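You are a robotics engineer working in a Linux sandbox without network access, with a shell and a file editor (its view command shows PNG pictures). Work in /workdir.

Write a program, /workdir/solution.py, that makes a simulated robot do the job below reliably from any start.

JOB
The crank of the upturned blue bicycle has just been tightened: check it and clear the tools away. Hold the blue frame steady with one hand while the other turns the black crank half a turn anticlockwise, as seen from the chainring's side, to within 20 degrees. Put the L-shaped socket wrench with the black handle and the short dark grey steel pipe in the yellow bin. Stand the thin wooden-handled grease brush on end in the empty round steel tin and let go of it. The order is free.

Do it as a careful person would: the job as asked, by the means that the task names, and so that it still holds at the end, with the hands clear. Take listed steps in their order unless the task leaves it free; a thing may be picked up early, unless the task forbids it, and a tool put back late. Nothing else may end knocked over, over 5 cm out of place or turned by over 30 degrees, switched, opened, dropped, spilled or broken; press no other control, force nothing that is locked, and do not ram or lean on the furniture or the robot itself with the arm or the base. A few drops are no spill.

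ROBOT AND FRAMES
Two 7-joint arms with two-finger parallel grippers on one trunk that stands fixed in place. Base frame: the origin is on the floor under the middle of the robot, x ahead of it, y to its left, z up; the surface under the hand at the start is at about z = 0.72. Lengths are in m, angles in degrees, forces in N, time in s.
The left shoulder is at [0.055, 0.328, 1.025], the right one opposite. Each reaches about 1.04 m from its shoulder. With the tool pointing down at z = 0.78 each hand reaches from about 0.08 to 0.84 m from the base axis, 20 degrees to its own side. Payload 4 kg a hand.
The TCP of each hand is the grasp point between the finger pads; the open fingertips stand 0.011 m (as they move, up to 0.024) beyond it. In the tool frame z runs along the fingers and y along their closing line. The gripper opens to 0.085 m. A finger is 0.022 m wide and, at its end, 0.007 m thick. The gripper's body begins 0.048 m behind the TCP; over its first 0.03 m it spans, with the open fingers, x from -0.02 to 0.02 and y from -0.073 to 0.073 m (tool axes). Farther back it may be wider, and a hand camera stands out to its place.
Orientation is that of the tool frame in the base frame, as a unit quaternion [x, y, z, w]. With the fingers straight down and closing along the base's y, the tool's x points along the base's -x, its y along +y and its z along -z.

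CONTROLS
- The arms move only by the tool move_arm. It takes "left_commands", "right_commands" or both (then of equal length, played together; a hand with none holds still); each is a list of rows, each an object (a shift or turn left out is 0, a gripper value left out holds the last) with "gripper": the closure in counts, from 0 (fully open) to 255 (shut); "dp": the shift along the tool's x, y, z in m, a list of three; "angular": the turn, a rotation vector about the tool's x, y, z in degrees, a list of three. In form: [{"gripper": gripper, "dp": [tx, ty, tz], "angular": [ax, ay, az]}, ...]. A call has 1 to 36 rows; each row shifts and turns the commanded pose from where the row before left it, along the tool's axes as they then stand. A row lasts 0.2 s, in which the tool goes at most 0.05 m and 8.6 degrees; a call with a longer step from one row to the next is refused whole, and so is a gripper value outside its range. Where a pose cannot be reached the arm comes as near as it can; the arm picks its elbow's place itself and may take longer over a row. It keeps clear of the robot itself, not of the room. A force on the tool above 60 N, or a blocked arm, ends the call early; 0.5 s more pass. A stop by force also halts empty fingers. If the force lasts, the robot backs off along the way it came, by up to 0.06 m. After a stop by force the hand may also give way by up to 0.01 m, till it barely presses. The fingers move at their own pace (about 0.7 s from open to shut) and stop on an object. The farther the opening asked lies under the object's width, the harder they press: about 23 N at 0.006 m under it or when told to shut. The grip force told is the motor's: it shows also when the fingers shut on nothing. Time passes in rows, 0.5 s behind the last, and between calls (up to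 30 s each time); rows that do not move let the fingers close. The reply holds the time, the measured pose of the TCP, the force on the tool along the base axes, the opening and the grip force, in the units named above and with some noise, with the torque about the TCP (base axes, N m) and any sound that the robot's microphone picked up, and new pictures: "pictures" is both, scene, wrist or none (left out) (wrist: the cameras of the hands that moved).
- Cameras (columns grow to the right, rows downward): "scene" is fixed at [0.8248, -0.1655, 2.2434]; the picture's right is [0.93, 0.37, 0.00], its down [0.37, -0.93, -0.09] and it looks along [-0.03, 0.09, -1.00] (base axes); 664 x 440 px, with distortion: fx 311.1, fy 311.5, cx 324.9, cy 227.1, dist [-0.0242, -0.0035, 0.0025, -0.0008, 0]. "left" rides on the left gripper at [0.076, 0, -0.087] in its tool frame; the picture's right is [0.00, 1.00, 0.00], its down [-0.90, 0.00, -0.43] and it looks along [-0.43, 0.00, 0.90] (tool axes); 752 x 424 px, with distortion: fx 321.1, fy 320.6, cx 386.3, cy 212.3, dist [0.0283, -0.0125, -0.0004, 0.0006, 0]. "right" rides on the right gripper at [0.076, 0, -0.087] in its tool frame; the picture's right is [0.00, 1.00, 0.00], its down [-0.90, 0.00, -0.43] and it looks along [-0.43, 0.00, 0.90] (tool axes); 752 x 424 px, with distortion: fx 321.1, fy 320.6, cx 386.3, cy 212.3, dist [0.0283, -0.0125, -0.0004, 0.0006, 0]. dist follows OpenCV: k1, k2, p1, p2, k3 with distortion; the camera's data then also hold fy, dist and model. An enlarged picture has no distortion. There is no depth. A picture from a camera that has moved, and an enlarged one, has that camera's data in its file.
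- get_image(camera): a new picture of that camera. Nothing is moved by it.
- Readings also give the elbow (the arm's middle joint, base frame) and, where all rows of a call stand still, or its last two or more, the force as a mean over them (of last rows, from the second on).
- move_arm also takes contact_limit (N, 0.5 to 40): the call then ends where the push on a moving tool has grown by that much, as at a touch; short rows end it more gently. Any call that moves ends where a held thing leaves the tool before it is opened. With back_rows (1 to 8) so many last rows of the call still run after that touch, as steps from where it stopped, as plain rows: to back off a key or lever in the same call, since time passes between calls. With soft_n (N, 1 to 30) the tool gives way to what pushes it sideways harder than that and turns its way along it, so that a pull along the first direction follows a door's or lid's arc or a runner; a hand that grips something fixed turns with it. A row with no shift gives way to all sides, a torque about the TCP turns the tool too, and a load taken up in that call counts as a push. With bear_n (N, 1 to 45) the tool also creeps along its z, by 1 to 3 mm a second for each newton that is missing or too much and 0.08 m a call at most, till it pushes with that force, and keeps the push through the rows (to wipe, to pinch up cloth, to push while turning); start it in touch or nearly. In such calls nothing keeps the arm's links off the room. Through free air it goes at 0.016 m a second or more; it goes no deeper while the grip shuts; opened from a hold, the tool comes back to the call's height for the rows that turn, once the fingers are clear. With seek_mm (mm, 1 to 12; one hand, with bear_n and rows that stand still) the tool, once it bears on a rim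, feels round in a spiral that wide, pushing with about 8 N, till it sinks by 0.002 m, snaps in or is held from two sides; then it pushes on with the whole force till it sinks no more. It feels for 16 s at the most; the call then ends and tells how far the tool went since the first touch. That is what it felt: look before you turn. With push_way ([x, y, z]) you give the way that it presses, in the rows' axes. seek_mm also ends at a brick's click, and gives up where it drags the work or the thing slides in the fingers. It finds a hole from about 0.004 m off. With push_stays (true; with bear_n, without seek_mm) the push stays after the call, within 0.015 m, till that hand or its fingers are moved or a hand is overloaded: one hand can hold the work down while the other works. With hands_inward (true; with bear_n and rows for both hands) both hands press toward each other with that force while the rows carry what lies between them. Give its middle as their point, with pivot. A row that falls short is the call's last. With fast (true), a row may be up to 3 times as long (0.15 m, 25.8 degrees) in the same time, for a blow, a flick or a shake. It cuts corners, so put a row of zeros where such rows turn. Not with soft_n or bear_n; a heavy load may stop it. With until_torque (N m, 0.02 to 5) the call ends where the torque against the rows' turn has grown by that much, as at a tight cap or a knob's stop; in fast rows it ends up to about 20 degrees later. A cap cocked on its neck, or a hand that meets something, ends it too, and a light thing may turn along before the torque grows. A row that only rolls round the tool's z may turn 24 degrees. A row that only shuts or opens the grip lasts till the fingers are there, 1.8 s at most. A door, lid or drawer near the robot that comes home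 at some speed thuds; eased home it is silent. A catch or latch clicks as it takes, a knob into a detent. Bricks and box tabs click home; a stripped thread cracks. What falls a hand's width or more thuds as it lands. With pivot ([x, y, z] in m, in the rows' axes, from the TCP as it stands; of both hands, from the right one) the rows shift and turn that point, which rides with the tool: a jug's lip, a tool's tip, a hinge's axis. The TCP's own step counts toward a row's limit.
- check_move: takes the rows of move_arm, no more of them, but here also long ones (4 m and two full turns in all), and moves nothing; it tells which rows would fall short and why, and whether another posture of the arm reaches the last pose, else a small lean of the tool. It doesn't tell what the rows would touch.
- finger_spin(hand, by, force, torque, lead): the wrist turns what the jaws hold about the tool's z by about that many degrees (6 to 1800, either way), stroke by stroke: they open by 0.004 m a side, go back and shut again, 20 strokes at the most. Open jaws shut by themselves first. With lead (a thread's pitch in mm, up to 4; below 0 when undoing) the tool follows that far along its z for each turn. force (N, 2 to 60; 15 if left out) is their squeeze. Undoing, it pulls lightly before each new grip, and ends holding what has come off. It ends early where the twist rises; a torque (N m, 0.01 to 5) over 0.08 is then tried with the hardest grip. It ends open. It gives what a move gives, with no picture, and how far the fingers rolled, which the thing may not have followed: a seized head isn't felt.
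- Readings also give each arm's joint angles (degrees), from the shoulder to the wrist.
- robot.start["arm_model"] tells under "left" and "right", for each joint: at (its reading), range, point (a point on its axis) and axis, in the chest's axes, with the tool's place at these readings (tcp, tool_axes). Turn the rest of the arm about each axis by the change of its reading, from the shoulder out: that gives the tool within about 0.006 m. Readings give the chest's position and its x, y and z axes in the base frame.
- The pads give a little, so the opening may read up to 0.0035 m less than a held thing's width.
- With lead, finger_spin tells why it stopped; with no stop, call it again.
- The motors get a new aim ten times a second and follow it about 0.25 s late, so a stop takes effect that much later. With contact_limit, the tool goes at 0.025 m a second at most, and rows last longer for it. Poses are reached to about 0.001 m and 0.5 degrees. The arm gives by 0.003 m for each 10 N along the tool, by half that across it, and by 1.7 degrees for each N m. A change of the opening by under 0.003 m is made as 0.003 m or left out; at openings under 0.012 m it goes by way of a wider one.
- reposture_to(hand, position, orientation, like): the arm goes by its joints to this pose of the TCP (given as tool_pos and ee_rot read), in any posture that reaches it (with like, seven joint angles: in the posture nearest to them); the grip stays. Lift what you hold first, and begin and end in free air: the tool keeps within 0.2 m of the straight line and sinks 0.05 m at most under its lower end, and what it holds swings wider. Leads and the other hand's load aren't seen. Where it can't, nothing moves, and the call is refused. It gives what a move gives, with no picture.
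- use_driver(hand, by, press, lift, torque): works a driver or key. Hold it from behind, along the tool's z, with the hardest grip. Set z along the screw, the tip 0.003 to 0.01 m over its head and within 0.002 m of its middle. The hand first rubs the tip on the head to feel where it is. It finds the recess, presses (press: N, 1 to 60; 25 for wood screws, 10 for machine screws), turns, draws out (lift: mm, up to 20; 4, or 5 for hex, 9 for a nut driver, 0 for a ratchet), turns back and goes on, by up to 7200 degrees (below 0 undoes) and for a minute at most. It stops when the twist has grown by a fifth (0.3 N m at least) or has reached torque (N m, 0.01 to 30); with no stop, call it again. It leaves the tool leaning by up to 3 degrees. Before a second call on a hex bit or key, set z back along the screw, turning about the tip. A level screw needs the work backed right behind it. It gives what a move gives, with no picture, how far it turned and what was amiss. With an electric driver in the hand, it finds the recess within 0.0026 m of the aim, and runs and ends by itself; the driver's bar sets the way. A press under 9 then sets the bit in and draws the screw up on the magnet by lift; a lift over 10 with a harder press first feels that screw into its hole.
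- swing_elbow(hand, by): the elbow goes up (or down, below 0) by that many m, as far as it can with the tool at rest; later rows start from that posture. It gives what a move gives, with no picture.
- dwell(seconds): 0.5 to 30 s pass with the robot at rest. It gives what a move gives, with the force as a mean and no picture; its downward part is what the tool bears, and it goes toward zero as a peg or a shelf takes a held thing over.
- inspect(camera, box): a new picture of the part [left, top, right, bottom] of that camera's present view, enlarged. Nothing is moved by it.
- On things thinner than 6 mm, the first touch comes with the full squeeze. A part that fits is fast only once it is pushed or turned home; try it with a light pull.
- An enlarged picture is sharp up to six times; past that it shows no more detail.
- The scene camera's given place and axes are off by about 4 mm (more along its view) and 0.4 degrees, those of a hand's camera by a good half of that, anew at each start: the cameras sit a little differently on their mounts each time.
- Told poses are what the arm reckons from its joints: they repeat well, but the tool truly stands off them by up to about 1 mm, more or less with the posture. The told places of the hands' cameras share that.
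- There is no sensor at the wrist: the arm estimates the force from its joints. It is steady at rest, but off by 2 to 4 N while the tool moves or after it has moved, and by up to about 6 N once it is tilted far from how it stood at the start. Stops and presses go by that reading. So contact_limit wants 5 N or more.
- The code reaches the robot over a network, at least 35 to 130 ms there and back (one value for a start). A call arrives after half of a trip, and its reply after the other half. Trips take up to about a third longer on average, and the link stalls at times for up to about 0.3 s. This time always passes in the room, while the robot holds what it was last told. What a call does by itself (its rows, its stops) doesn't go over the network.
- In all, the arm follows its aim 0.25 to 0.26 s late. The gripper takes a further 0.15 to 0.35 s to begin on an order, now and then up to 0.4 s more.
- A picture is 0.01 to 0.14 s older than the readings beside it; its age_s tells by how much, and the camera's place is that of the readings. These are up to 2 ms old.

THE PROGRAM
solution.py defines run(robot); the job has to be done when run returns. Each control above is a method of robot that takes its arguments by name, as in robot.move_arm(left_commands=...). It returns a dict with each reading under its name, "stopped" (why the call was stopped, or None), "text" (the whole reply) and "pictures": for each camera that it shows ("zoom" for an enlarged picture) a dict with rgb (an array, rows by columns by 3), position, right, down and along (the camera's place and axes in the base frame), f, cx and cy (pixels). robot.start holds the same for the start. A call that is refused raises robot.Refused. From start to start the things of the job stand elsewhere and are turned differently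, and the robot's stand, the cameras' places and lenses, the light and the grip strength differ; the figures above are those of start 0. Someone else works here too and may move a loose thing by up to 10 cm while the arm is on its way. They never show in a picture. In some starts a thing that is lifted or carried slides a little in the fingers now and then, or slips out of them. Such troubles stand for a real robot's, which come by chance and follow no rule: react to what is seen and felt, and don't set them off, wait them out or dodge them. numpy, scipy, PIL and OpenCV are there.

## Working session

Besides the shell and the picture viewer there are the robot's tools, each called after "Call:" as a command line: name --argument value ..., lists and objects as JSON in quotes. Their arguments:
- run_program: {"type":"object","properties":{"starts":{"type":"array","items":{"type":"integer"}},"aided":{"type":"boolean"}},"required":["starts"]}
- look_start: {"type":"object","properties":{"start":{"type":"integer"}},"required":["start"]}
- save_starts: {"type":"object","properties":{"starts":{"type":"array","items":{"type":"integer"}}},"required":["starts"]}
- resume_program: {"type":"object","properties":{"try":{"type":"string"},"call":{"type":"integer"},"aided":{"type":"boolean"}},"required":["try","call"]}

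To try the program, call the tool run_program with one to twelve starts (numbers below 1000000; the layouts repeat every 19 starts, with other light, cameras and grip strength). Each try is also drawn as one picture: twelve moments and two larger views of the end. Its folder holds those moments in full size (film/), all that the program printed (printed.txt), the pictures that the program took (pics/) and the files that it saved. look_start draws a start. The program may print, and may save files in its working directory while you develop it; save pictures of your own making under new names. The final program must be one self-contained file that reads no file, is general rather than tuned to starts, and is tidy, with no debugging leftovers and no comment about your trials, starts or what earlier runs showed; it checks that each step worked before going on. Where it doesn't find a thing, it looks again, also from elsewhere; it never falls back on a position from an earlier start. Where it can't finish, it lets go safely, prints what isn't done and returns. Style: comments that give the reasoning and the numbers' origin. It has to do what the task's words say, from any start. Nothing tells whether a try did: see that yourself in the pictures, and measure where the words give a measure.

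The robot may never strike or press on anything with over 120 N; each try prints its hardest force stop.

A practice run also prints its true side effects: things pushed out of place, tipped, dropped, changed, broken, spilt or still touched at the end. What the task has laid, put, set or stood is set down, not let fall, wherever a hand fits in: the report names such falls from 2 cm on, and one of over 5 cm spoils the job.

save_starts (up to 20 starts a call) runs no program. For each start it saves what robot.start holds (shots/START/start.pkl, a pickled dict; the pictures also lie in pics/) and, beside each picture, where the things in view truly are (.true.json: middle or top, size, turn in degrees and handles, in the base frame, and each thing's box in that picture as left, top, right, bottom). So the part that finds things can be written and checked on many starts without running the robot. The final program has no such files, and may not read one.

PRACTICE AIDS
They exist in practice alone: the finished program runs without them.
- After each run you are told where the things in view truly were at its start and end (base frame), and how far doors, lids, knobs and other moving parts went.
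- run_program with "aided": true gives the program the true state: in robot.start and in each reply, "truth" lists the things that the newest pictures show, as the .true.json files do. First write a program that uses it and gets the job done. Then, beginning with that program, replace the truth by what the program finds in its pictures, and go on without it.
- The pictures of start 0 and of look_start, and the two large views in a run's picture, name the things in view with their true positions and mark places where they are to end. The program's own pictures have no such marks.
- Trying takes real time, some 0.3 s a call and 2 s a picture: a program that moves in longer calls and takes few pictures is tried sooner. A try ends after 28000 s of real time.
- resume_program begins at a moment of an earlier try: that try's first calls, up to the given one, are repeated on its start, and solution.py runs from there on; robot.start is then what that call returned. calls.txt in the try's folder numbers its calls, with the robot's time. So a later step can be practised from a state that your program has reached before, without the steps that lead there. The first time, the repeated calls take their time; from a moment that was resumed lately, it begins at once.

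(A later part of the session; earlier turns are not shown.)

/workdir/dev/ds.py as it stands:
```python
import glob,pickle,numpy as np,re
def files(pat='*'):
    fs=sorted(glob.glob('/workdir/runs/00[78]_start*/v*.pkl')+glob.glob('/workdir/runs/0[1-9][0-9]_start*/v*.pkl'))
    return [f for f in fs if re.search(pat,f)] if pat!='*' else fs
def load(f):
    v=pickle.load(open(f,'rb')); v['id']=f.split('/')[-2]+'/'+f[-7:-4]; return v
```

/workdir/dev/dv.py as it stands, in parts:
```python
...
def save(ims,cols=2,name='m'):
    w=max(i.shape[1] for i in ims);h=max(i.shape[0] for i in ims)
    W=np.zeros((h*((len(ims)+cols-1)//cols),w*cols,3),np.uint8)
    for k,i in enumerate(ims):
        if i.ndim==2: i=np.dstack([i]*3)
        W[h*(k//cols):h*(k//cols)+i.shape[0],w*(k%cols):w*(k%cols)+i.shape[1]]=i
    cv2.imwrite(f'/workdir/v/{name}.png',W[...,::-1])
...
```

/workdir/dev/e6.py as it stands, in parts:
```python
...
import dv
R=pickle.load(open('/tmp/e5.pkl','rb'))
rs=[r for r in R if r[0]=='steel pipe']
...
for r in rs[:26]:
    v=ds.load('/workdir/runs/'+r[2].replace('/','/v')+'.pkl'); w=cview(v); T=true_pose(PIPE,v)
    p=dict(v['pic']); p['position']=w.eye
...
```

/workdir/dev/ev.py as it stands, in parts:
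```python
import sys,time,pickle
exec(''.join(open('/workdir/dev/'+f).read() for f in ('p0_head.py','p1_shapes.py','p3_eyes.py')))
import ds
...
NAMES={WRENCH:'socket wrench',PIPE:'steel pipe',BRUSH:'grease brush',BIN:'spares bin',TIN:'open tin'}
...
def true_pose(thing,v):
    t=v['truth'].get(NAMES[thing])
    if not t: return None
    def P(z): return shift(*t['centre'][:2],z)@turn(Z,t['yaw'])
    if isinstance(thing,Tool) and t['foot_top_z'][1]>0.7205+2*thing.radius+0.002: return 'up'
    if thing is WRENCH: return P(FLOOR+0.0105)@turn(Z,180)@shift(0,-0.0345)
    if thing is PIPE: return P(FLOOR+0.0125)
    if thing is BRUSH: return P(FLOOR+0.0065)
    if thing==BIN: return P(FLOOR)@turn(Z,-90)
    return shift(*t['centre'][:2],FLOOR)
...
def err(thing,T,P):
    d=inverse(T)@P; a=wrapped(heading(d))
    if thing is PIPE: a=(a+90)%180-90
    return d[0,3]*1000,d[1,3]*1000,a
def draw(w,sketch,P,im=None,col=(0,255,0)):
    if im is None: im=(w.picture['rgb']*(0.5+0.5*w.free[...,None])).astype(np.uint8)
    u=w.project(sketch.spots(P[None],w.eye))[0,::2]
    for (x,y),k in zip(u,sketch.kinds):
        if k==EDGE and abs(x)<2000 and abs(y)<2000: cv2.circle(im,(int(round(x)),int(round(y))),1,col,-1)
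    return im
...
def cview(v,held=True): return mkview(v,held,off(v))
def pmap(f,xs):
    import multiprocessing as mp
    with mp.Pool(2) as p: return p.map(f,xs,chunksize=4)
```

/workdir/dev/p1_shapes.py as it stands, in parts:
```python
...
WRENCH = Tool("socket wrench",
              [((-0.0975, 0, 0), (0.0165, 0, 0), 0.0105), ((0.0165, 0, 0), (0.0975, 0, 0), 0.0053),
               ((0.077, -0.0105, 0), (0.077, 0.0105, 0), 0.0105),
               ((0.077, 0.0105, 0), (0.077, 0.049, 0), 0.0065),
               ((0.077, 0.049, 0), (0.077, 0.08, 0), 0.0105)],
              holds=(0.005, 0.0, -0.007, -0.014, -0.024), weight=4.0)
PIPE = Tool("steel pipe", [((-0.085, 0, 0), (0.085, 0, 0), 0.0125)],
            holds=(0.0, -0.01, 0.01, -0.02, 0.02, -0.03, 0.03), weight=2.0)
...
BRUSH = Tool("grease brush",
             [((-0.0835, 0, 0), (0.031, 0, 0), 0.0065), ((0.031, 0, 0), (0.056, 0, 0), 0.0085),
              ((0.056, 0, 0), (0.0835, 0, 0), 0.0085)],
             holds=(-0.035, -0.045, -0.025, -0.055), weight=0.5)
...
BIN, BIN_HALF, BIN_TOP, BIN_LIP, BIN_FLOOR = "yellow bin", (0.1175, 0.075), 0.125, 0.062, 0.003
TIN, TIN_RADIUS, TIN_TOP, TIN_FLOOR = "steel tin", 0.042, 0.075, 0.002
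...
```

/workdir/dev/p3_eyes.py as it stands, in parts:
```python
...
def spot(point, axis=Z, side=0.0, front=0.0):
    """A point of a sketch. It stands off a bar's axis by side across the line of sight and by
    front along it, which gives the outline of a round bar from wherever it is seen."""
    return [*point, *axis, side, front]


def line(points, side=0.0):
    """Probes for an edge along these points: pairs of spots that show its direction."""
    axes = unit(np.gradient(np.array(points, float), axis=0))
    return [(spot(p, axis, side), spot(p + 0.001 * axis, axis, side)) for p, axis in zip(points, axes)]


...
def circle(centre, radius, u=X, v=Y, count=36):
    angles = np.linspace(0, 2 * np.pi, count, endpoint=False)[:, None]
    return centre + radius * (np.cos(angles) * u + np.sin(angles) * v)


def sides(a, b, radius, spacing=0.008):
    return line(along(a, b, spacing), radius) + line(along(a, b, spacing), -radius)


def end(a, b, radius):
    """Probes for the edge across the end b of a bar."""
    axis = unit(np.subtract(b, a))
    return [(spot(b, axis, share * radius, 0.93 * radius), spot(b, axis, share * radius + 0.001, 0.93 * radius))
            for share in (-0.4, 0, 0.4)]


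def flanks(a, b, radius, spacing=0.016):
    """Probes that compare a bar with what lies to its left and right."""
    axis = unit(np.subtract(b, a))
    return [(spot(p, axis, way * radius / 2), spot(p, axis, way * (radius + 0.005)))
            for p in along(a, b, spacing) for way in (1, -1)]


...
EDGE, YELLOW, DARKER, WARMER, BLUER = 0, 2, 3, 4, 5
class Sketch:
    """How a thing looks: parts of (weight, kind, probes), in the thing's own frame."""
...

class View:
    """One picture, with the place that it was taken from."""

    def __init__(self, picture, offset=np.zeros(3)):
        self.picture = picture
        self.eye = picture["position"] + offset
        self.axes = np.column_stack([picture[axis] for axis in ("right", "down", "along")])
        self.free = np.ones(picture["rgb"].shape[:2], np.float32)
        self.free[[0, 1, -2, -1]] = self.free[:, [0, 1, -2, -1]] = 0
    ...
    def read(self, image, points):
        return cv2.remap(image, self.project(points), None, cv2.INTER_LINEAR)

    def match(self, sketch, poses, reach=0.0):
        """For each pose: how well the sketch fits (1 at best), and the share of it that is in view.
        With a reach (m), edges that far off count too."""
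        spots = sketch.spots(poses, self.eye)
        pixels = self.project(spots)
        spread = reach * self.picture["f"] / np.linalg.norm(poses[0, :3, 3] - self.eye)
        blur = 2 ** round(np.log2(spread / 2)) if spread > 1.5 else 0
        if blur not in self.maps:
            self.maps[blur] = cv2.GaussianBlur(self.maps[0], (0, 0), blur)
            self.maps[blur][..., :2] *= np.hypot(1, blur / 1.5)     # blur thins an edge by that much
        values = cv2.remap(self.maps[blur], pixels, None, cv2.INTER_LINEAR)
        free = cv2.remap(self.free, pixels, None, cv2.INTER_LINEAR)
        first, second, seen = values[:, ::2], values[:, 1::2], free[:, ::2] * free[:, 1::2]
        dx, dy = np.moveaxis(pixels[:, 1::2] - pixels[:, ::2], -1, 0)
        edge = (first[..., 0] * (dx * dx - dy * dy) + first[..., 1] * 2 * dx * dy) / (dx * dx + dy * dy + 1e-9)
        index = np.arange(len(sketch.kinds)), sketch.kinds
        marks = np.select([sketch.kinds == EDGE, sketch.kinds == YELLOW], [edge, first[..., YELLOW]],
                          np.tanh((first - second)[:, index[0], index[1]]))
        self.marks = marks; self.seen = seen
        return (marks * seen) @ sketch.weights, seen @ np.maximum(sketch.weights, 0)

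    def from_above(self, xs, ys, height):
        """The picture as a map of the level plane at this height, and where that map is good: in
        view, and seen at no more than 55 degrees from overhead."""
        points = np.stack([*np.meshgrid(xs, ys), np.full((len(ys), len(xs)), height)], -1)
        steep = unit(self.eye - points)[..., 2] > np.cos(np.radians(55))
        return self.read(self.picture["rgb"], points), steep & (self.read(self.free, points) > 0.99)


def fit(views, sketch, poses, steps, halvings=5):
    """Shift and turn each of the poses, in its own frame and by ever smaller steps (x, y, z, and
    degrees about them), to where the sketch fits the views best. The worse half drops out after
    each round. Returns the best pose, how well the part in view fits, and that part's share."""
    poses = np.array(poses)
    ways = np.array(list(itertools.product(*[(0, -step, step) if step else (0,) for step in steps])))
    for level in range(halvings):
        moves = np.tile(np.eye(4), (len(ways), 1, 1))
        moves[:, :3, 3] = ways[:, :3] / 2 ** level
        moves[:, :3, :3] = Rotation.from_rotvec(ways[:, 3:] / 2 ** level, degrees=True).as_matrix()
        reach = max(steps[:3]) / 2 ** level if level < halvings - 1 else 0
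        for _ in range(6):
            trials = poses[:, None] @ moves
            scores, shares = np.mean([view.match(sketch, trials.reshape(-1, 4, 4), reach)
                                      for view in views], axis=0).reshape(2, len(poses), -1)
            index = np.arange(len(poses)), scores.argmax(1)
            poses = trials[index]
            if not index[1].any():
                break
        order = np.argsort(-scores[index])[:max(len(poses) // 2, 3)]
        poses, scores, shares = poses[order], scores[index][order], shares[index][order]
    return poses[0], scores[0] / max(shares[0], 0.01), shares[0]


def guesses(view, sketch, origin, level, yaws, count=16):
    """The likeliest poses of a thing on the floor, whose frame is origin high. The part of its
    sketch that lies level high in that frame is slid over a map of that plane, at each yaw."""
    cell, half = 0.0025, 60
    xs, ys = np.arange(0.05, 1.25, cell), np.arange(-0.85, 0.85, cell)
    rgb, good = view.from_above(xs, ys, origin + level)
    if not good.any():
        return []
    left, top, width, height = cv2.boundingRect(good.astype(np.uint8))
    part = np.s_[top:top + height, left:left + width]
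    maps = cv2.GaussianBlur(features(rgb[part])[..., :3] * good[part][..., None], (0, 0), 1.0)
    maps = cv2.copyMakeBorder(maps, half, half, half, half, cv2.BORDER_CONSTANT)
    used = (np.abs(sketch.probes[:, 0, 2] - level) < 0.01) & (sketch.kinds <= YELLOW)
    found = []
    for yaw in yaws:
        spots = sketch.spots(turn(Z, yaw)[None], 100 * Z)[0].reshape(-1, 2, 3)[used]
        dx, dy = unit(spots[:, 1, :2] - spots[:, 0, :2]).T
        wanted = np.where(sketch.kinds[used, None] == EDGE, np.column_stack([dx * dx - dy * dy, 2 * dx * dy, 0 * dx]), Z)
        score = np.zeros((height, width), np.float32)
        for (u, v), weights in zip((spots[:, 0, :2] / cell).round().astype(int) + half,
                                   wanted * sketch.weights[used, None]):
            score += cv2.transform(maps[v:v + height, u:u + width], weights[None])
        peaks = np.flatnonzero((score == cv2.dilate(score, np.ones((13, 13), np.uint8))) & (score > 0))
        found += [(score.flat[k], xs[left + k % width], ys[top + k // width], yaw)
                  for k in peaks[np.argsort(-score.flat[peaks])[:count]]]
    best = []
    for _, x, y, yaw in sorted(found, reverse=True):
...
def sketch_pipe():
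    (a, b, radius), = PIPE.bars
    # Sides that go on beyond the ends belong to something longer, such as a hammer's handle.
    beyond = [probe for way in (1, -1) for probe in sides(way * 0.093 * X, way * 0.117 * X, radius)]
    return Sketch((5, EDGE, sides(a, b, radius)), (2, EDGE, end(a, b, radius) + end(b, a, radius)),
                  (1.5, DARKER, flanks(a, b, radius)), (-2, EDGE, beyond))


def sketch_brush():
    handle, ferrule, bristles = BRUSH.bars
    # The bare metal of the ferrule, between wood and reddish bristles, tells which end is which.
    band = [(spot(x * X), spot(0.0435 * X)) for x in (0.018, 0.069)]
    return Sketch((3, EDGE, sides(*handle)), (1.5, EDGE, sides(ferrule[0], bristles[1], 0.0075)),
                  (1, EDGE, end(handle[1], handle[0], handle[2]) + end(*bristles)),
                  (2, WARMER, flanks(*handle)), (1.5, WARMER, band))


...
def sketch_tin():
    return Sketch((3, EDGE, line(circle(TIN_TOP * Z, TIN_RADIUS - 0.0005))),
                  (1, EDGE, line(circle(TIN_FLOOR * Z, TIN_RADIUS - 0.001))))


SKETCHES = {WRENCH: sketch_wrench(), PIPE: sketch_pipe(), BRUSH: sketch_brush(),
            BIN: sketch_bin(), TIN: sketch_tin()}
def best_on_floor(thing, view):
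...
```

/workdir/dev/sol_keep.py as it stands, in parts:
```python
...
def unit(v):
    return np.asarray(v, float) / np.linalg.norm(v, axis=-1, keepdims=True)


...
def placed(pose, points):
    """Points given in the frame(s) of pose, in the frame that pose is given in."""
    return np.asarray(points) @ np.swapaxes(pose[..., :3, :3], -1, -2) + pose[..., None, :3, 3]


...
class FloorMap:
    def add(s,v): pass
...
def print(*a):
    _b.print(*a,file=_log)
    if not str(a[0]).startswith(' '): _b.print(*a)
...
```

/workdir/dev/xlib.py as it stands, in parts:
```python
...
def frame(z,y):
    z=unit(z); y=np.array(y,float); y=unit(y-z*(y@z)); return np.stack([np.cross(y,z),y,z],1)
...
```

View /workdir/v/m.png

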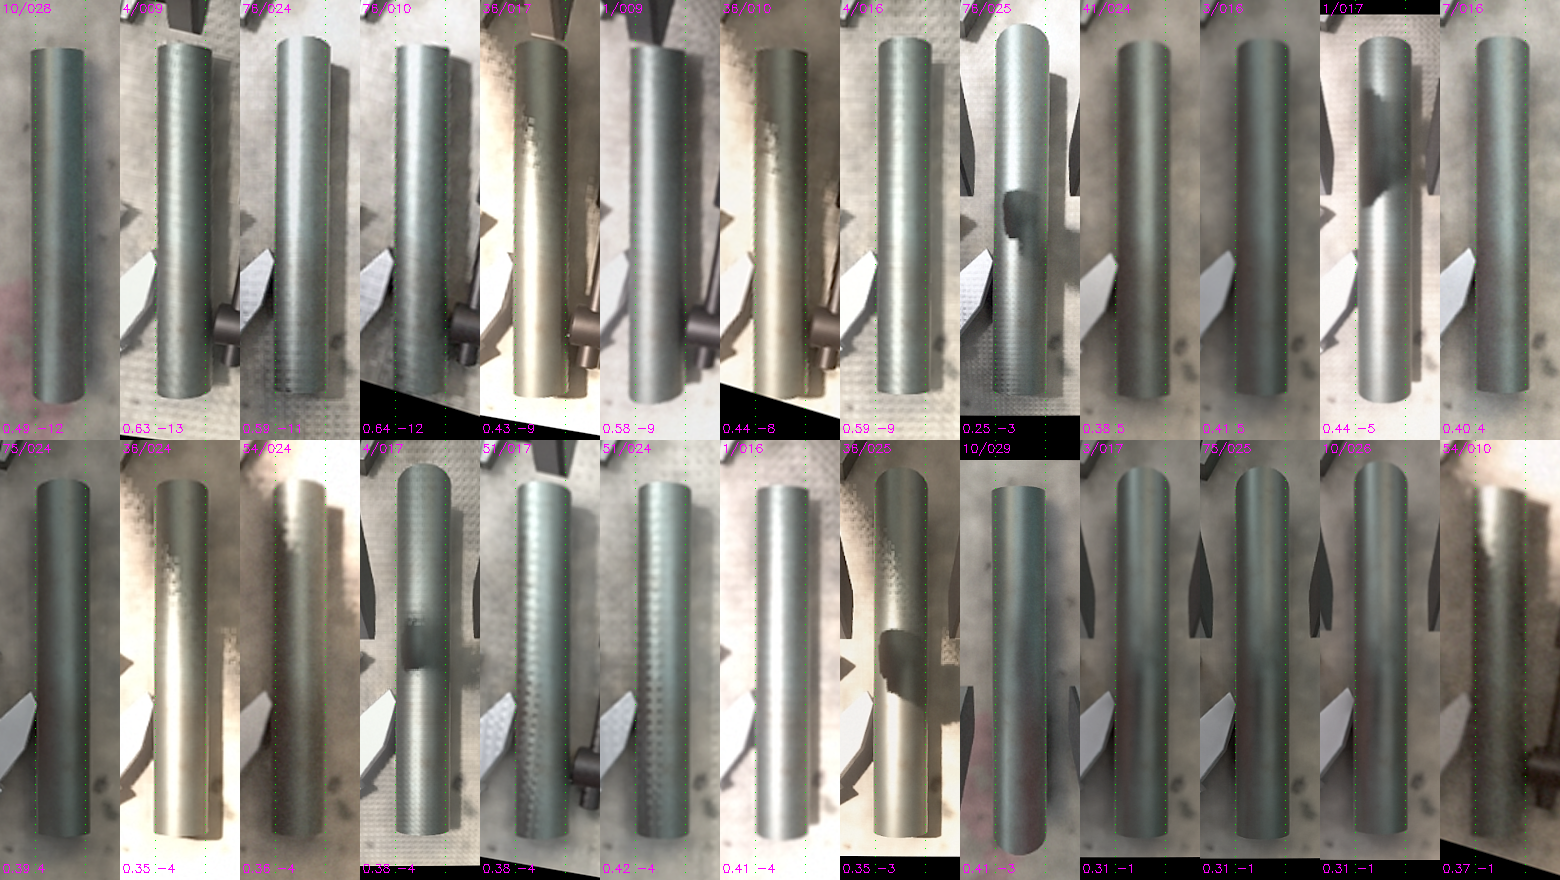

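```bash
cd /workdir/dev; cat > e7.py <<'E'
from ev import *
ds_=np.linspace(-0.002,0.002,17)
def probes(th,d):
    if th is WRENCH:
        h,s,hd,sk,so=WRENCH.bars
        return dict(handle=sides(*h[:2],h[2]+d),shaft=sides(s[0],(0.066,0,0),s[2]+d),shank=sides(*sk[:2],sk[2]+d),socket=sides(*so[:2],so[2]+d),
          butt=end(h[1],np.add(h[0],(-2*d,0,0)),h[2]),shoulder=end(h[0],np.add(h[1],(2*d,0,0)),h[2]),tip=end(s[0],np.add(s[1],(2*d,0,0)),s[2]),sockend=end(so[0],np.add(so[1],(0,2*d,0)),so[2]),headend=end(hd[1],np.add(hd[0],(0,-2*d,0)),hd[2]))
    if th is PIPE:
        (a,b,r),=PIPE.bars; return dict(side=sides(a,b,r+d),ends=end(a,np.add(b,(2*d,0,0)),r)+end(b,np.add(a,(-2*d,0,0)),r))
    if th is BRUSH:
        h,f,b=BRUSH.bars
        return dict(handle=sides(*h[:2],h[2]+d),fer=sides(*f[:2],f[2]+d),bri=sides(*b[:2],b[2]+d),butt=end(h[1],np.add(h[0],(-2*d,0,0)),h[2]),sh=end(h[0],np.add(h[1],(2*d,0,0)),h[2]),f2=end(f[0],np.add(f[1],(2*d,0,0)),f[2]),tip=end(b[0],np.add(b[1],(2*d,0,0)),b[2]))
    if th==TIN:
        return dict(rim=line(circle(TIN_TOP*Z,TIN_RADIUS+d)),base=line(circle(TIN_FLOOR*Z,TIN_RADIUS+d)))
SK={th:[{k:Sketch((1,EDGE,p)) for k,p in probes(th,d).items()} for d in ds_] for th in (WRENCH,PIPE,BRUSH,TIN)}
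R=pickle.load(open('/tmp/e5.pkl','rb'))
for th in SK:
    rs=[r for r in R if r[0]==str(th) and r[-1]<(0.36 if th==TIN else 0.3) and abs(r[6])<2.5][::2]
    prof={k:np.zeros(len(ds_)) for k in SK[th][0]}; cnt={k:1e-6 for k in prof}
    for r in rs:
        v=ds.load('/workdir/runs/'+r[2].replace('/','/v')+'.pkl'); w=cview(v); T=true_pose(th,v)
        P,_,_=fit([w],SKETCHES[th],[T],(0.002,0.002,0,0,0,0 if th==TIN else 1.5))
        for j,S in enumerate(SK[th]):
            for k,sk in S.items():
                a,b=w.match(sk,P[None]); prof[k][j]+=a[0]; cnt[k]+=b[0]/len(ds_)
    for k,p in prof.items(): print(th,k,len(rs),'%.2f'%(1000*ds_[p.argmax()]),' '.join('%d'%(100*x/cnt[k]) for x in p))
E
OMP_NUM_THREADS=1 python3 e7.py
```

```text
socket wrench handle 30 -0.50 18 22 31 44 61 75 81 76 61 44 30 21 17 16 18 20 22
socket wrench shaft 30 -0.25 34 27 21 22 30 49 72 85 81 62 41 27 18 15 15 16 19
socket wrench shank 30 -0.50 32 29 30 35 43 51 56 55 49 39 29 23 23 24 24 23 22
socket wrench socket 30 0.00 18 17 16 16 17 19 22 27 29 24 16 10 7 7 8 10 11
socket wrench butt 30 0.00 -24 -19 -11 -2 7 19 31 42 47 42 32 19 9 2 0 -1 -2
socket wrench shoulder 30 -0.25 -1 -2 -2 0 0 1 1 4 1 -4 -11 -14 -19 -23 -25 -25 -26
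socket wrench tip 30 -0.50 -22 -9 6 14 18 32 40 36 27 22 18 17 16 13 13 12 9
socket wrench sockend 30 -0.25 -36 -35 -32 -27 -16 2 23 28 20 11 6 5 5 4 5 6 5
socket wrench headend 30 2.00 -47 -46 -45 -40 -28 0 27 42 30 11 6 18 25 29 35 40 45
steel pipe side 32 0.50 13 10 9 10 14 22 33 46 59 65 66 63 56 46 36 27 21
steel pipe ends 32 0.00 -39 -38 -37 -34 -29 -20 -7 11 31 28 21 16 13 11 10 11 12
grease brush handle 27 0.00 44 39 36 36 39 46 55 62 65 60 51 41 33 28 24 22 21
grease brush fer 27 -1.00 42 43 45 49 52 46 37 30 25 26 29 31 31 31 30 31 31
grease brush bri 27 -0.75 11 17 26 36 46 49 49 44 36 32 34 38 41 40 38 33 28
grease brush butt 27 0.00 -13 -5 0 1 7 13 21 27 37 28 16 12 9 7 7 8 9
grease brush sh 27 1.75 -40 -39 -37 -33 -28 -19 -12 -4 -1 -1 0 2 9 17 25 25 18
grease brush f2 27 0.25 11 18 21 21 24 22 19 25 38 47 39 23 13 12 16 16 9
grease brush tip 27 0.00 16 16 15 17 22 28 42 56 66 45 24 12 4 1 0 0 0
steel tin rim 14 -1.00 38 43 49 54 57 57 53 43 33 24 17 13 11 9 8 6 5
steel tin base 14 -1.50 42 44 45 44 41 36 32 28 24 20 18 16 15 14 14 13 13
```

```bash
cd /workdir/dev; python3 - <<'E'
s=open('p1_shapes.py').read()
s=s.replace("[((-0.0975, 0, 0), (0.0165, 0, 0), 0.0105), ((0.0165, 0, 0), (0.0975, 0, 0), 0.0053),","[((-0.0975, 0, 0), (0.0165, 0, 0), 0.0102), ((0.0165, 0, 0), (0.0965, 0, 0), 0.0052),")
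s=s.replace("(0.077, 0.049, 0), 0.0065)","(0.077, 0.049, 0), 0.006)")
s=s.replace("(0.085, 0, 0), 0.0125)]","(0.085, 0, 0), 0.0128)]")
s=s.replace("""[((-0.0835, 0, 0), (0.031, 0, 0), 0.0065), ((0.031, 0, 0), (0.056, 0, 0), 0.0085),
              ((0.056, 0, 0), (0.0835, 0, 0), 0.0085)]""","""[((-0.0835, 0, 0), (0.034, 0, 0), 0.0065), ((0.034, 0, 0), (0.0565, 0, 0), 0.0076),
              ((0.0565, 0, 0), (0.0835, 0, 0), 0.0078)]""")
open('p1_shapes.py','w').write(s)
s=open('p3_eyes.py').read()
a=s.index("def flanks"); b=s.index("class View")
s=s[:a]+'''def across(a, b, first, second, spacing=0.016):
    """Probes that compare two places to either side of a bar's axis, all along it."""
    axis = unit(np.subtract(b, a))
    return [(spot(p, axis, way * first), spot(p, axis, way * second))
            for p in along(a, b, spacing) for way in (1, -1)]


def flanks(a, b, radius):
    """Probes that compare a bar with what lies to its left and right."""
    return across(a, b, radius / 2, radius + 0.004)


# What a probe asks for, as weights on the maps that features() makes: an edge, yellow, or that its
# first spot be darker, warmer, greener or bluer than its second. A step in the logarithm of the
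# colours by one over the weight counts as plain to see.
EDGE, YELLOW = np.eye(6)[[0, 2]]
DARKER, WARMER, GREENER, BLUER = np.array(
    [(0, 0, 0, 0, -5, 0), (0, 0, 0, 7, 0, -7), (0, 0, 0, -14, 14, 0), (0, 0, 0, -3, -3, 6)])
GRAIN = 0.014           # the floor's own speckle makes edges up to about this strong


class Sketch:
    """How a thing looks: parts of (weight, kind, probes), in the thing's own frame."""

    def __init__(self, *parts):
        self.probes = np.array([probe for _, _, probes in parts for probe in probes])
        self.kinds = np.array([kind for _, kind, probes in parts for _ in probes])
        self.weights = np.array([weight / len(probes) for weight, _, probes in parts for _ in probes])
        self.weights /= self.weights[self.weights > 0].sum()
        self.part = np.array([k for k, (_, _, probes) in enumerate(parts) for _ in probes])

    def spots(self, poses, eye):
        """Where the probes' spots are, for a batch of poses seen from eye."""
        flat = self.probes.reshape(-1, 8)
        points, axes = placed(poses, flat[:, :3]), flat[:, 3:6] @ poses[:, :3, :3].transpose(0, 2, 1)
        side = unit(np.cross(axes, points - eye))
        # Of the two halves of a bar's end, the one that sticks out farther makes the outline.
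        front = np.cross(axes, side) * np.sign(((points - eye) * axes).sum(-1, keepdims=True))
        return points + flat[:, 6:7] * side + flat[:, 7:] * front


def features(rgb):
    """Six maps of a picture: two for edges, one for yellow, and the logarithm of each colour.

    An edge is kept as a vector of twice its angle, so that it does not matter which side is the
    brighter. Its length is near 1 on any sharp edge, and small on speckle and on soft shading.
    """
    log = np.log(cv2.GaussianBlur(rgb.astype(np.float32), (0, 0), 0.8) + 25)
    gx, gy = (cv2.Sobel(log, -1, *order, scale=1 / 8) for order in ((1, 0), (0, 1)))
    slope = np.sqrt((gx * gx + gy * gy).mean(-1)) + 1e-6
    crest = np.maximum(slope - 0.8 * cv2.GaussianBlur(slope, (0, 0), 2.5), 0)
    scale = crest / np.hypot(cv2.dilate(crest, np.ones((3, 3), np.uint8)), GRAIN) / slope ** 2
    # Green over blue: about 0.1 on concrete, 0.25 on wood, and 0.4 or more on the yellow bin.
    yellow = np.clip((log[..., 1] - log[..., 2] - 0.22) / 0.15, -1, 1)
    return np.dstack([(gy * gy - gx * gx).mean(-1) * scale, -2 * (gx * gy).mean(-1) * scale, yellow, log])


'''+s[b:]
a=s.index("        index = np.arange(len(sketch.kinds))"); b=s.index("    def from_above")
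s=s[:a]+'''        marks = (sketch.kinds[:, 0] * edge + sketch.kinds[:, 2] * first[..., 2]
                 + np.tanh(((first - second)[..., 3:] * sketch.kinds[:, 3:]).sum(-1)))
        self.marks = marks; self.seen = seen
        weights = np.abs(sketch.weights)
        return (marks * seen) @ sketch.weights, seen @ weights / weights.sum()

'''+s[b:]
s=s.replace("""    poses = np.array(poses)
    ways""","""    poses = np.array(poses)
    begun = poses[:, :3, 3]
    ways""")
s=s.replace("""            index = np.arange(len(poses)), scores.argmax(1)
""","""            # What is hidden counts as a fair fit, and a shift has to be worth something: so a
            # pose stays as it is in any direction that the picture says nothing about.
            moved = np.linalg.norm(trials[..., :3, 3] - begun[:, None], axis=-1) / max(steps[:3])
            merits = scores + 0.3 * (1 - shares)
            index = np.arange(len(poses)), (merits - 0.01 * moved).argmax(1)
""")
s=s.replace("""        order = np.argsort(-scores[index])[:max(len(poses) // 2, 3)]
        poses, scores, shares = poses[order], scores[index][order], shares[index][order]
""","""        order = np.argsort(-merits[index])[:max(len(poses) // 2, 3)]
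        poses, begun, scores, shares = (a[order] for a in (poses, begun, scores[index], shares[index]))
""")
s=s.replace("np.arange(0.05, 1.25, cell)","np.arange(0.2, 1.25, cell)")
s=s.replace("& (sketch.kinds <= YELLOW)","& sketch.kinds[:, :3].any(1)")
s=s.replace("""        wanted = np.where(sketch.kinds[used, None] == EDGE, np.column_stack([dx * dx - dy * dy, 2 * dx * dy, 0 * dx]), Z)
""","""        edge, _, yellow = sketch.kinds[used, :3].T
        wanted = np.column_stack([edge * (dx * dx - dy * dy), edge * 2 * dx * dy, yellow])
""")
s=s.replace("""    return Sketch((5, EDGE, sides(a, b, radius)), (2, EDGE, end(a, b, radius) + end(b, a, radius)),
                  (1.5, DARKER, flanks(a, b, radius)), (-2, EDGE, beyond))""","""    # Unlike its shadow it is greenish, and darker at its sides than along its middle.
    return Sketch((4, EDGE, sides(a, b, radius)), (2, EDGE, end(a, b, radius) + end(b, a, radius)),
                  (1, DARKER, across(a, b, radius - 0.002, radius + 0.002)),
                  (1, DARKER, across(a, b, radius - 0.002, 0.002)),
                  (2, GREENER, flanks(a, b, radius)), (-2, EDGE, beyond))""")
s=s.replace("sides(ferrule[0], bristles[1], 0.0075)","sides(*ferrule) + sides(*bristles)").replace("spot(0.0435 * X)) for x in (0.018, 0.069)","spot(0.046 * X)) for x in (0.022, 0.07)")
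s=s.replace("TIN_RADIUS - 0.0005","TIN_RADIUS - 0.001").replace("circle(TIN_FLOOR * Z, TIN_RADIUS - 0.001)","circle(TIN_FLOOR * Z, TIN_RADIUS - 0.0015)")
s=s.replace("""    return [(spot(b, axis, share * radius, 0.93 * radius), spot(b, axis, share * radius + 0.001, 0.93 * radius))
            for share in (-0.4, 0, 0.4)]""","""    return [[spot(b, axis, radius * np.sin(angle), radius * np.cos(angle)) for angle in (first, first + 0.05)]
            for first in np.linspace(-0.7, 0.7, 5)]""")
open('p3_eyes.py','w').write(s)
s=open('ev.py').read().replace("if k==EDGE and","if k[0] and").replace("FLOOR+0.0125","FLOOR+PIPE.radius").replace("FLOOR+0.0105","FLOOR+WRENCH.radius"); open('ev.py','w').write(s)
E
time OMP_NUM_THREADS=1 python3 e5.py
```

```text
('grease brush', 'look_down') 93 score [0.58 0.6  0.69] mean [-0.3 -0.6  0. ] sd [2.5 2.1 0.9] uncal [2.7 2.6 0.9] max [6.8 5.5 3.2] ['015_start81/010', '015_start75/008']
('grease brush', 'watch') 61 score [0.66 0.7  0.75] mean [-0.2  0.3  0.1] sd [1.6 1.2 0.5] uncal [2.2 2.1 0.6] max [4.  3.  1.1] ['010_start14/023', '015_start81/032']
('grease brush', 'watchC') 4 score [0.61 0.61 0.63] mean [-0.7 -1.1  1.1] sd [0.5 1.4 0.5] uncal [1.2 2.3 0.4] max [1.3 2.7 1.7] ['015_start51/021', '010_start13/013']
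('socket wrench', 'look_down') 12 score [0.59 0.65 0.74] mean [1.2 1.5 0.3] sd [1.5 2.5 0.3] uncal [2.1 3.  0.3] max [3.2 9.  0.8] ['015_start76/010', '015_start54/010']
('socket wrench', 'watch') 63 score [0.56 0.65 0.75] mean [1.4 0.5 0.4] sd [1.9 1.  0.4] uncal [2.3 2.1 0.4] max [6.5 2.7 3.4] ['007_start1/009', '015_start76/018']
('steel pipe', 'look_down') 11 score [0.59 0.62 0.73] mean [-0.5 -0.8 -0.4] sd [1.6 1.3 0.2] uncal [2.1 2.  0.2] max [2.5 2.5 0.8] ['015_start54/010', '015_start36/010']
('steel pipe', 'watch') 66 score [0.57 0.62 0.7 ] mean [-0.1 -0.5 -0.3] sd [1.  0.9 0.3] uncal [2.1 2.  0.3] max [2.7 2.5 0.8] ['015_start54/024', '015_start54/025']
('steel tin', 'look_down') 108 score [0.41 0.47 0.58] mean [0.8 0.9 0. ] sd [1.7 1.6 0. ] uncal [2.1 2.3 0. ] max [4.3 5.  0. ] ['015_start34/042', '015_start51/040']
('steel tin', 'watch') 7 score [0.52 0.52 0.54] mean [-0.4  0.1  0. ] sd [1.2 1.  0. ] uncal [2.9 2.1 0. ] max [2.5 2.  0. ] ['015_start88/035', '015_start88/034']
('steel tin', 'watchC') 4 score [0.54 0.54 0.56] mean [-1.4  1.9  0. ] sd [1.6 0.4 0. ] uncal [1.7 5.  0. ] max [3.  2.3 0. ] ['015_start88/021', '015_start88/028']
('yellow bin', 'look_down') 41 score [0.53 0.66 0.78] mean [-1.4 -0.4  0. ] sd [2.7 3.  0.4] uncal [2.6 2.7 0.3] max [5.3 5.7 0.9] ['007_start6/039', '015_start88/011']
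('yellow bin', 'watchC') 43 score [0.49 0.59 0.78] mean [ 0.4 -0.2 -0.1] sd [2.1 1.  0.5] uncal [2.7 2.1 0.5] max [5.3 2.2 1.7] ['015_start88/021', '015_start75/028']
real	0m24.923s
user	0m42.668s
sys	0m5.972s
```

```bash
cd /workdir/dev; cat > e8.py <<'E'
from ev import *
import collections
def one(f):
    v=ds.load(f); out=[]
    if not (v['tag'].startswith('look_down') or v['tag'].startswith('watch<take') or v['tag'].startswith('find_bike')): return out
    w=cview(v)
    for th in NAMES:
        T=true_pose(th,v); sk=SKETCHES[th]
        vis=w.match(sk,T[None])[1][0] if isinstance(T,np.ndarray) and unit(w.eye-T[:3,3])[2]>0.65 else 0
        P,sc,sh=best_on_floor(th,w)
        t=v['truth'].get(NAMES[th])
        if isinstance(T,np.ndarray):
            e=err(th,T,P); ok=np.hypot(e[0],e[1])<12 and (abs(e[2])<6 or th==TIN)
        else:
            e=(0,0,0); ok=None if t and np.linalg.norm(P[:2,3]-t['centre'][:2])<0.06 else False
        out.append((str(th),v['tag'].split('<')[0],v['id'],sc,sh,vis,ok,e,P))
    return out
if __name__=='__main__':
    R=sum(pmap(one,ds.files()),[]); pickle.dump(R,open('/tmp/e8.pkl','wb'))
E
cat > e8r.py <<'E'
import pickle,numpy as np
R=pickle.load(open('/tmp/e8.pkl','rb'))
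for th in sorted({r[0] for r in R}):
    rs=[r for r in R if r[0]==th]; need=0.6 if 'bin' in th else 0.85
    T=sorted([r for r in rs if r[6] and r[4]>=need],key=lambda r:r[3]); F=sorted([r for r in rs if r[6] is not None and not r[6] and r[4]>=need],key=lambda r:-r[3])
    M=[r for r in rs if r[5]>0.97 and not r[6]]
    print(th,'true',len(T),[(r[2][3:],round(float(r[3]),2)) for r in T[:4]])
    print('   false',[(r[2][3:],round(float(r[3]),2),round(float(r[4]),2),r[8][:2,3].round(2).tolist()) for r in F[:7]])
    print('   missed',[(r[2][3:],round(float(r[3]),2),np.round(r[7]).tolist()) for r in M[:8]],len(M))
E
time OMP_NUM_THREADS=1 python3 e8.py; python3 e8r.py
```

```text
grease brush true 153 [('_start81/010', 0.58), ('_start14/008', 0.59), ('_start81/015', 0.6), ('_start81/014', 0.6)]
   false [('_start12/008', 0.68, 1.0, [0.36, 0.21]), ('_start75/009', 0.66, 1.0, [0.22, 0.3]), ('_start6/001', 0.65, 0.94, [1.13, 0.28]), ('_start12/001', 0.65, 1.0, [1.23, 0.21]), ('_start88/001', 0.64, 0.93, [1.22, 0.28]), ('_start28/030', 0.64, 1.0, [0.39, 0.28]), ('_start8/001', 0.62, 0.93, [1.21, 0.28])]
   missed [('_start12/008', 0.68, [-251.0, 98.0, -92.0]), ('_start34/012', 0.59, [157.0, -264.0, -2.0]), ('_start41/012', 0.48, [182.0, 238.0, 88.0]), ('_start54/012', 0.55, [-51.0, -137.0, 114.0]), ('_start75/008', 0.58, [115.0, -30.0, -102.0]), ('_start75/009', 0.66, [308.0, -4.0, -12.0]), ('_start81/012', 0.52, [-175.0, -113.0, -113.0]), ('_start88/008', 0.6, [-175.0, 39.0, 178.0])] 8
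socket wrench true 77 [('_start76/010', 0.59), ('_start76/018', 0.59), ('_start10/010', 0.65), ('_start54/018', 0.65)]
   false [('_start36/024', 0.6, 0.86, [0.78, -0.18]), ('_start88/001', 0.56, 0.92, [0.81, -0.54]), ('_start12/001', 0.56, 0.92, [0.8, -0.53]), ('_start95/001', 0.53, 0.93, [0.78, -0.51]), ('_start1/016', 0.52, 0.87, [0.78, -0.18]), ('_start4/016', 0.51, 1.0, [0.8, -0.17]), ('_start54/001', 0.5, 0.9, [0.78, -0.56])]
   missed [('_start54/010', 0.5, [-134.0, -265.0, 133.0])] 1
steel pipe true 82 [('_start54/024', 0.56), ('_start54/025', 0.59), ('_start54/010', 0.59), ('_start10/029', 0.62)]
   false [('_start28/013', 0.46, 0.86, [0.62, -0.27]), ('_start8/018', 0.45, 0.94, [0.54, 0.39]), ('_start12/001', 0.45, 1.0, [1.21, 0.17]), ('_start75/013', 0.45, 0.85, [0.62, -0.28]), ('_start88/001', 0.44, 1.0, [1.21, 0.17]), ('_start8/001', 0.44, 1.0, [1.21, 0.17]), ('_start34/008', 0.43, 1.0, [0.39, 0.38])]
   missed [] 0
steel tin true 115 [('_start34/042', 0.41), ('_start51/040', 0.41), ('_start81/040', 0.44), ('_start10/043', 0.44)]
   false [('_start11/002', 0.51, 1.0, [0.81, -0.3]), ('_start14/002', 0.5, 1.0, [0.81, -0.3]), ('_start3/002', 0.5, 1.0, [0.81, -0.35]), ('_start95/017', 0.49, 1.0, [0.83, -0.27]), ('_start12/002', 0.49, 0.89, [0.85, -0.35]), ('_start10/002', 0.49, 1.0, [0.81, -0.35]), ('_start16/002', 0.48, 1.0, [0.81, -0.35])]
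   missed [] 0
yellow bin true 96 [('_start88/023', 0.52), ('_start6/039', 0.53), ('_start88/030', 0.54), ('_start88/011', 0.56)]
   false [('_start2/015', 0.84, 0.73, [0.39, 0.34]), ('_start5/023', 0.84, 0.74, [0.34, 0.36]), ('_start8/008', 0.82, 0.62, [0.54, 0.38]), ('_start41/023', 0.79, 0.75, [0.32, 0.25]), ('_start41/030', 0.77, 0.75, [0.32, 0.25]), ('_start75/009', 0.75, 0.67, [0.32, 0.22]), ('_start81/016', 0.75, 0.96, [0.33, 0.36])]
   missed [('_start34/008', 0.68, [-11.0, -1.0, 180.0])] 1
real	5m32.833s
user	10m31.451s
sys	0m26.349s
```

```bash
cd /workdir/dev; cat > e9.py <<'E'
from ev import *
R=pickle.load(open('/tmp/e8.pkl','rb'))
ims=[]
for a in sys.argv[1:]:
    n,i=a.split(':'); r=[r for r in R if n in r[0] and r[2].endswith('start'+i)][-1]; th=[t for t in NAMES if str(t)==r[0]][0]
    v=ds.load('/workdir/runs/'+r[2].replace('/','/v')+'.pkl'); w=cview(v); T=true_pose(th,v); sk=SKETCHES[th]
    im=draw(w,sk,r[8],None,(255,0,0))
    def parts(P):
        w.match(sk,P[None]); return [round(float((w.marks[0]*w.seen[0])[sk.part==k].sum()/max(w.seen[0][sk.part==k].sum(),1e-3)),2) for k in range(sk.part.max()+1)]
    print(a,round(r[3],2),round(r[4],2),np.round(r[7]),parts(r[8]),end=' ')
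    if isinstance(T,np.ndarray):
        P,sc,sh=fit([w],sk,[T],(0.004,0.004,0,0,0,3)); draw(w,sk,P,im); print('| true',round(sc,2),round(sh,2),parts(P),end='')
    print(); ims.append(cv2.resize(im[:330],None,fx=0.7,fy=0.7,interpolation=cv2.INTER_AREA))
save(ims,3)
E
python3 e9.py bin:2/015 bin:8/008 bin:41/023 bin:75/009 bin:81/016 bin:34/008 bin:88/023 bin:6/039 wrench:54/010 wrench:36/024 tin:95/017 tin:34/042
```

```text
bin:2/015 0.84 0.73 [12.  2. -0.] [0.83, -0.12, 1.0] | true 0.84 0.79 [0.85, 0.13, 1.0]
bin:8/008 0.82 0.62 [ -2.   1. 180.] [0.75, 0.0, 1.0] | true 0.8 0.62 [0.73, 0.7, 1.0]
bin:41/023 0.79 0.75 [ -16.    1. -180.] [0.62, 0.92, 1.0] | true 0.78 0.73 [0.71, -0.07, 1.0]
bin:75/009 0.75 0.67 [35.  1.  1.] [0.64, 0.71, 0.96] | true 0.74 0.59 [0.72, 0.46, 1.0]
bin:81/016 0.75 0.96 [ -22.   -1. -180.] [0.61, 0.8, 0.99] | true 0.72 0.87 [0.6, 0.64, 1.0]
bin:34/008 0.68 1.0 [-11.  -1. 180.] [0.57, 0.57, 0.96] | true 0.66 1.0 [0.68, 0.09, 0.91]
bin:88/023 0.52 0.69 [-1. -2.  1.] [0.59, 0.69, 0.28] | true 0.52 0.69 [0.59, 0.69, 0.29]
bin:6/039 0.53 0.91 [4. 2. 0.] [0.62, 0.65, 0.28] | true 0.53 0.91 [0.63, 0.64, 0.27]
wrench:54/010 0.5 1.0 [-134. -265.  133.] [0.76, 0.4, 0.39, 0.13, -0.16, -0.02, 0.74] | true 0.7 1.0 [0.78, 0.85, 0.29, 0.61, 0.73, 0.16, 0.88]
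wrench:36/024 0.6 0.86 [0 0 0] [0.71, 0.44, -0.11, 0.0, 0.86, 0.0, 0.96] 
tin:95/017 0.49 1.0 [423. 114.   0.] [0.65, 0.01] | true 0.0 0.0 [0.0, 0.0]
tin:34/042 0.41 1.0 [-3.  1.  0.] [0.42, 0.37] | true 0.46 1.0 [0.48, 0.43]
```

View /workdir/v/m.png

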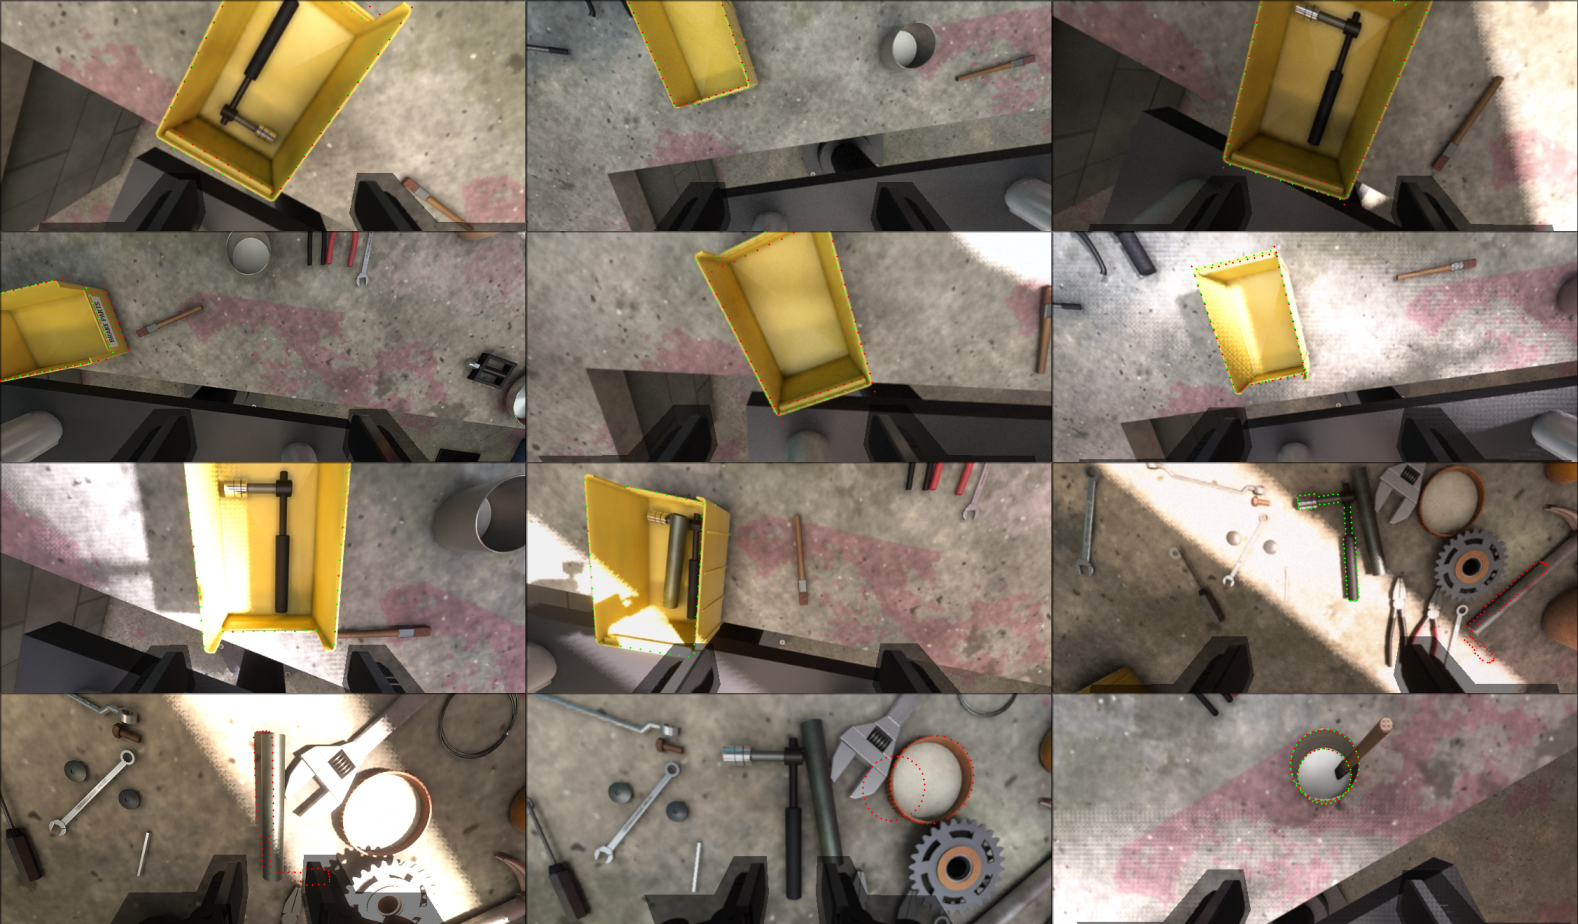

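```bash
cd /workdir/dev; cat > e10.py <<'E'
from ev import *
R=pickle.load(open('/tmp/e5.pkl','rb'))
D=np.linspace(-0.008,0.008,17)
def Ln(a,b): return line(along(a,b,0.012))
def probes(d):
    x,y,t=0.1155,0.073,BIN_TOP
    return dict(rimside=Ln((-x,y+d,t),(x,y+d,t))+Ln((-x,-y-d,t),(x,-y-d,t)),rimback=Ln((-x-d,-y,t),(-x-d,y,t)),ledge=Ln((-0.104-d,-y,t),(-0.104-d,y,t)),
      lip=Ln((x+d,-y,BIN_LIP),(x+d,y,BIN_LIP)),fside=Ln((-x,y+d,0.003),(x,y+d,0.003))+Ln((-x,-y-d,0.003),(x,-y-d,0.003)),
      fback=Ln((-x-d,-y,0.003),(-x-d,y,0.003)),ffront=Ln((x+d,-y,0.003),(x+d,y,0.003)),
      post=Ln((x,0.061+d,BIN_LIP),(x,0.061+d,t))+Ln((x,-0.061-d,BIN_LIP),(x,-0.061-d,t)),
      tips=line(along((x+d,0.061,t),(x+d,0.075,t),0.004))+line(along((x+d,-0.061,t),(x+d,-0.075,t),0.004)))
SK=[{k:Sketch((1,EDGE,p)) for k,p in probes(d).items()} for d in D]
prof={k:np.zeros(len(D)) for k in SK[0]}; cnt={k:1e-6 for k in prof}
for r in [r for r in R if r[0]==BIN and r[1]=='look_down']:
    v=ds.load('/workdir/runs/'+r[2].replace('/','/v')+'.pkl'); w=cview(v); T=true_pose(BIN,v)
    P,_,_=fit([w],SKETCHES[BIN],[T],(0.002,0.002,0,0,0,1.5))
    for j,S in enumerate(SK):
        for k,sk in S.items():
            a,b=w.match(sk,P[None]); prof[k][j]+=a[0]; cnt[k]+=b[0]/len(D)
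for k,p in prof.items(): print(k,'%.1f'%(1000*D[p.argmax()]),' '.join('%d'%(100*x/cnt[k]) for x in p))
E
OMP_NUM_THREADS=1 python3 e10.py
```

```text
rimside 0.0 4 4 7 12 20 24 18 31 65 61 27 18 26 21 9 3 2
rimback 0.0 24 24 19 19 25 24 21 40 59 38 20 20 26 25 17 8 2
ledge 8.0 6 7 10 13 14 18 22 24 23 26 24 23 24 21 17 21 26
lip 0.0 14 19 24 24 18 18 27 43 52 38 20 17 25 30 26 18 10
fside -4.0 23 27 31 35 38 36 30 26 23 20 17 16 15 14 12 11 10
fback -5.0 24 26 30 33 32 26 19 15 12 11 10 9 7 6 8 10 10
ffront -4.0 23 28 29 31 33 32 28 22 19 19 22 22 16 11 10 11 14
post 5.0 3 3 3 4 5 7 10 15 21 26 28 28 29 29 27 26 26
tips 1.0 -19 -17 -15 -12 -8 -2 3 13 19 20 13 10 14 14 10 5 4
```

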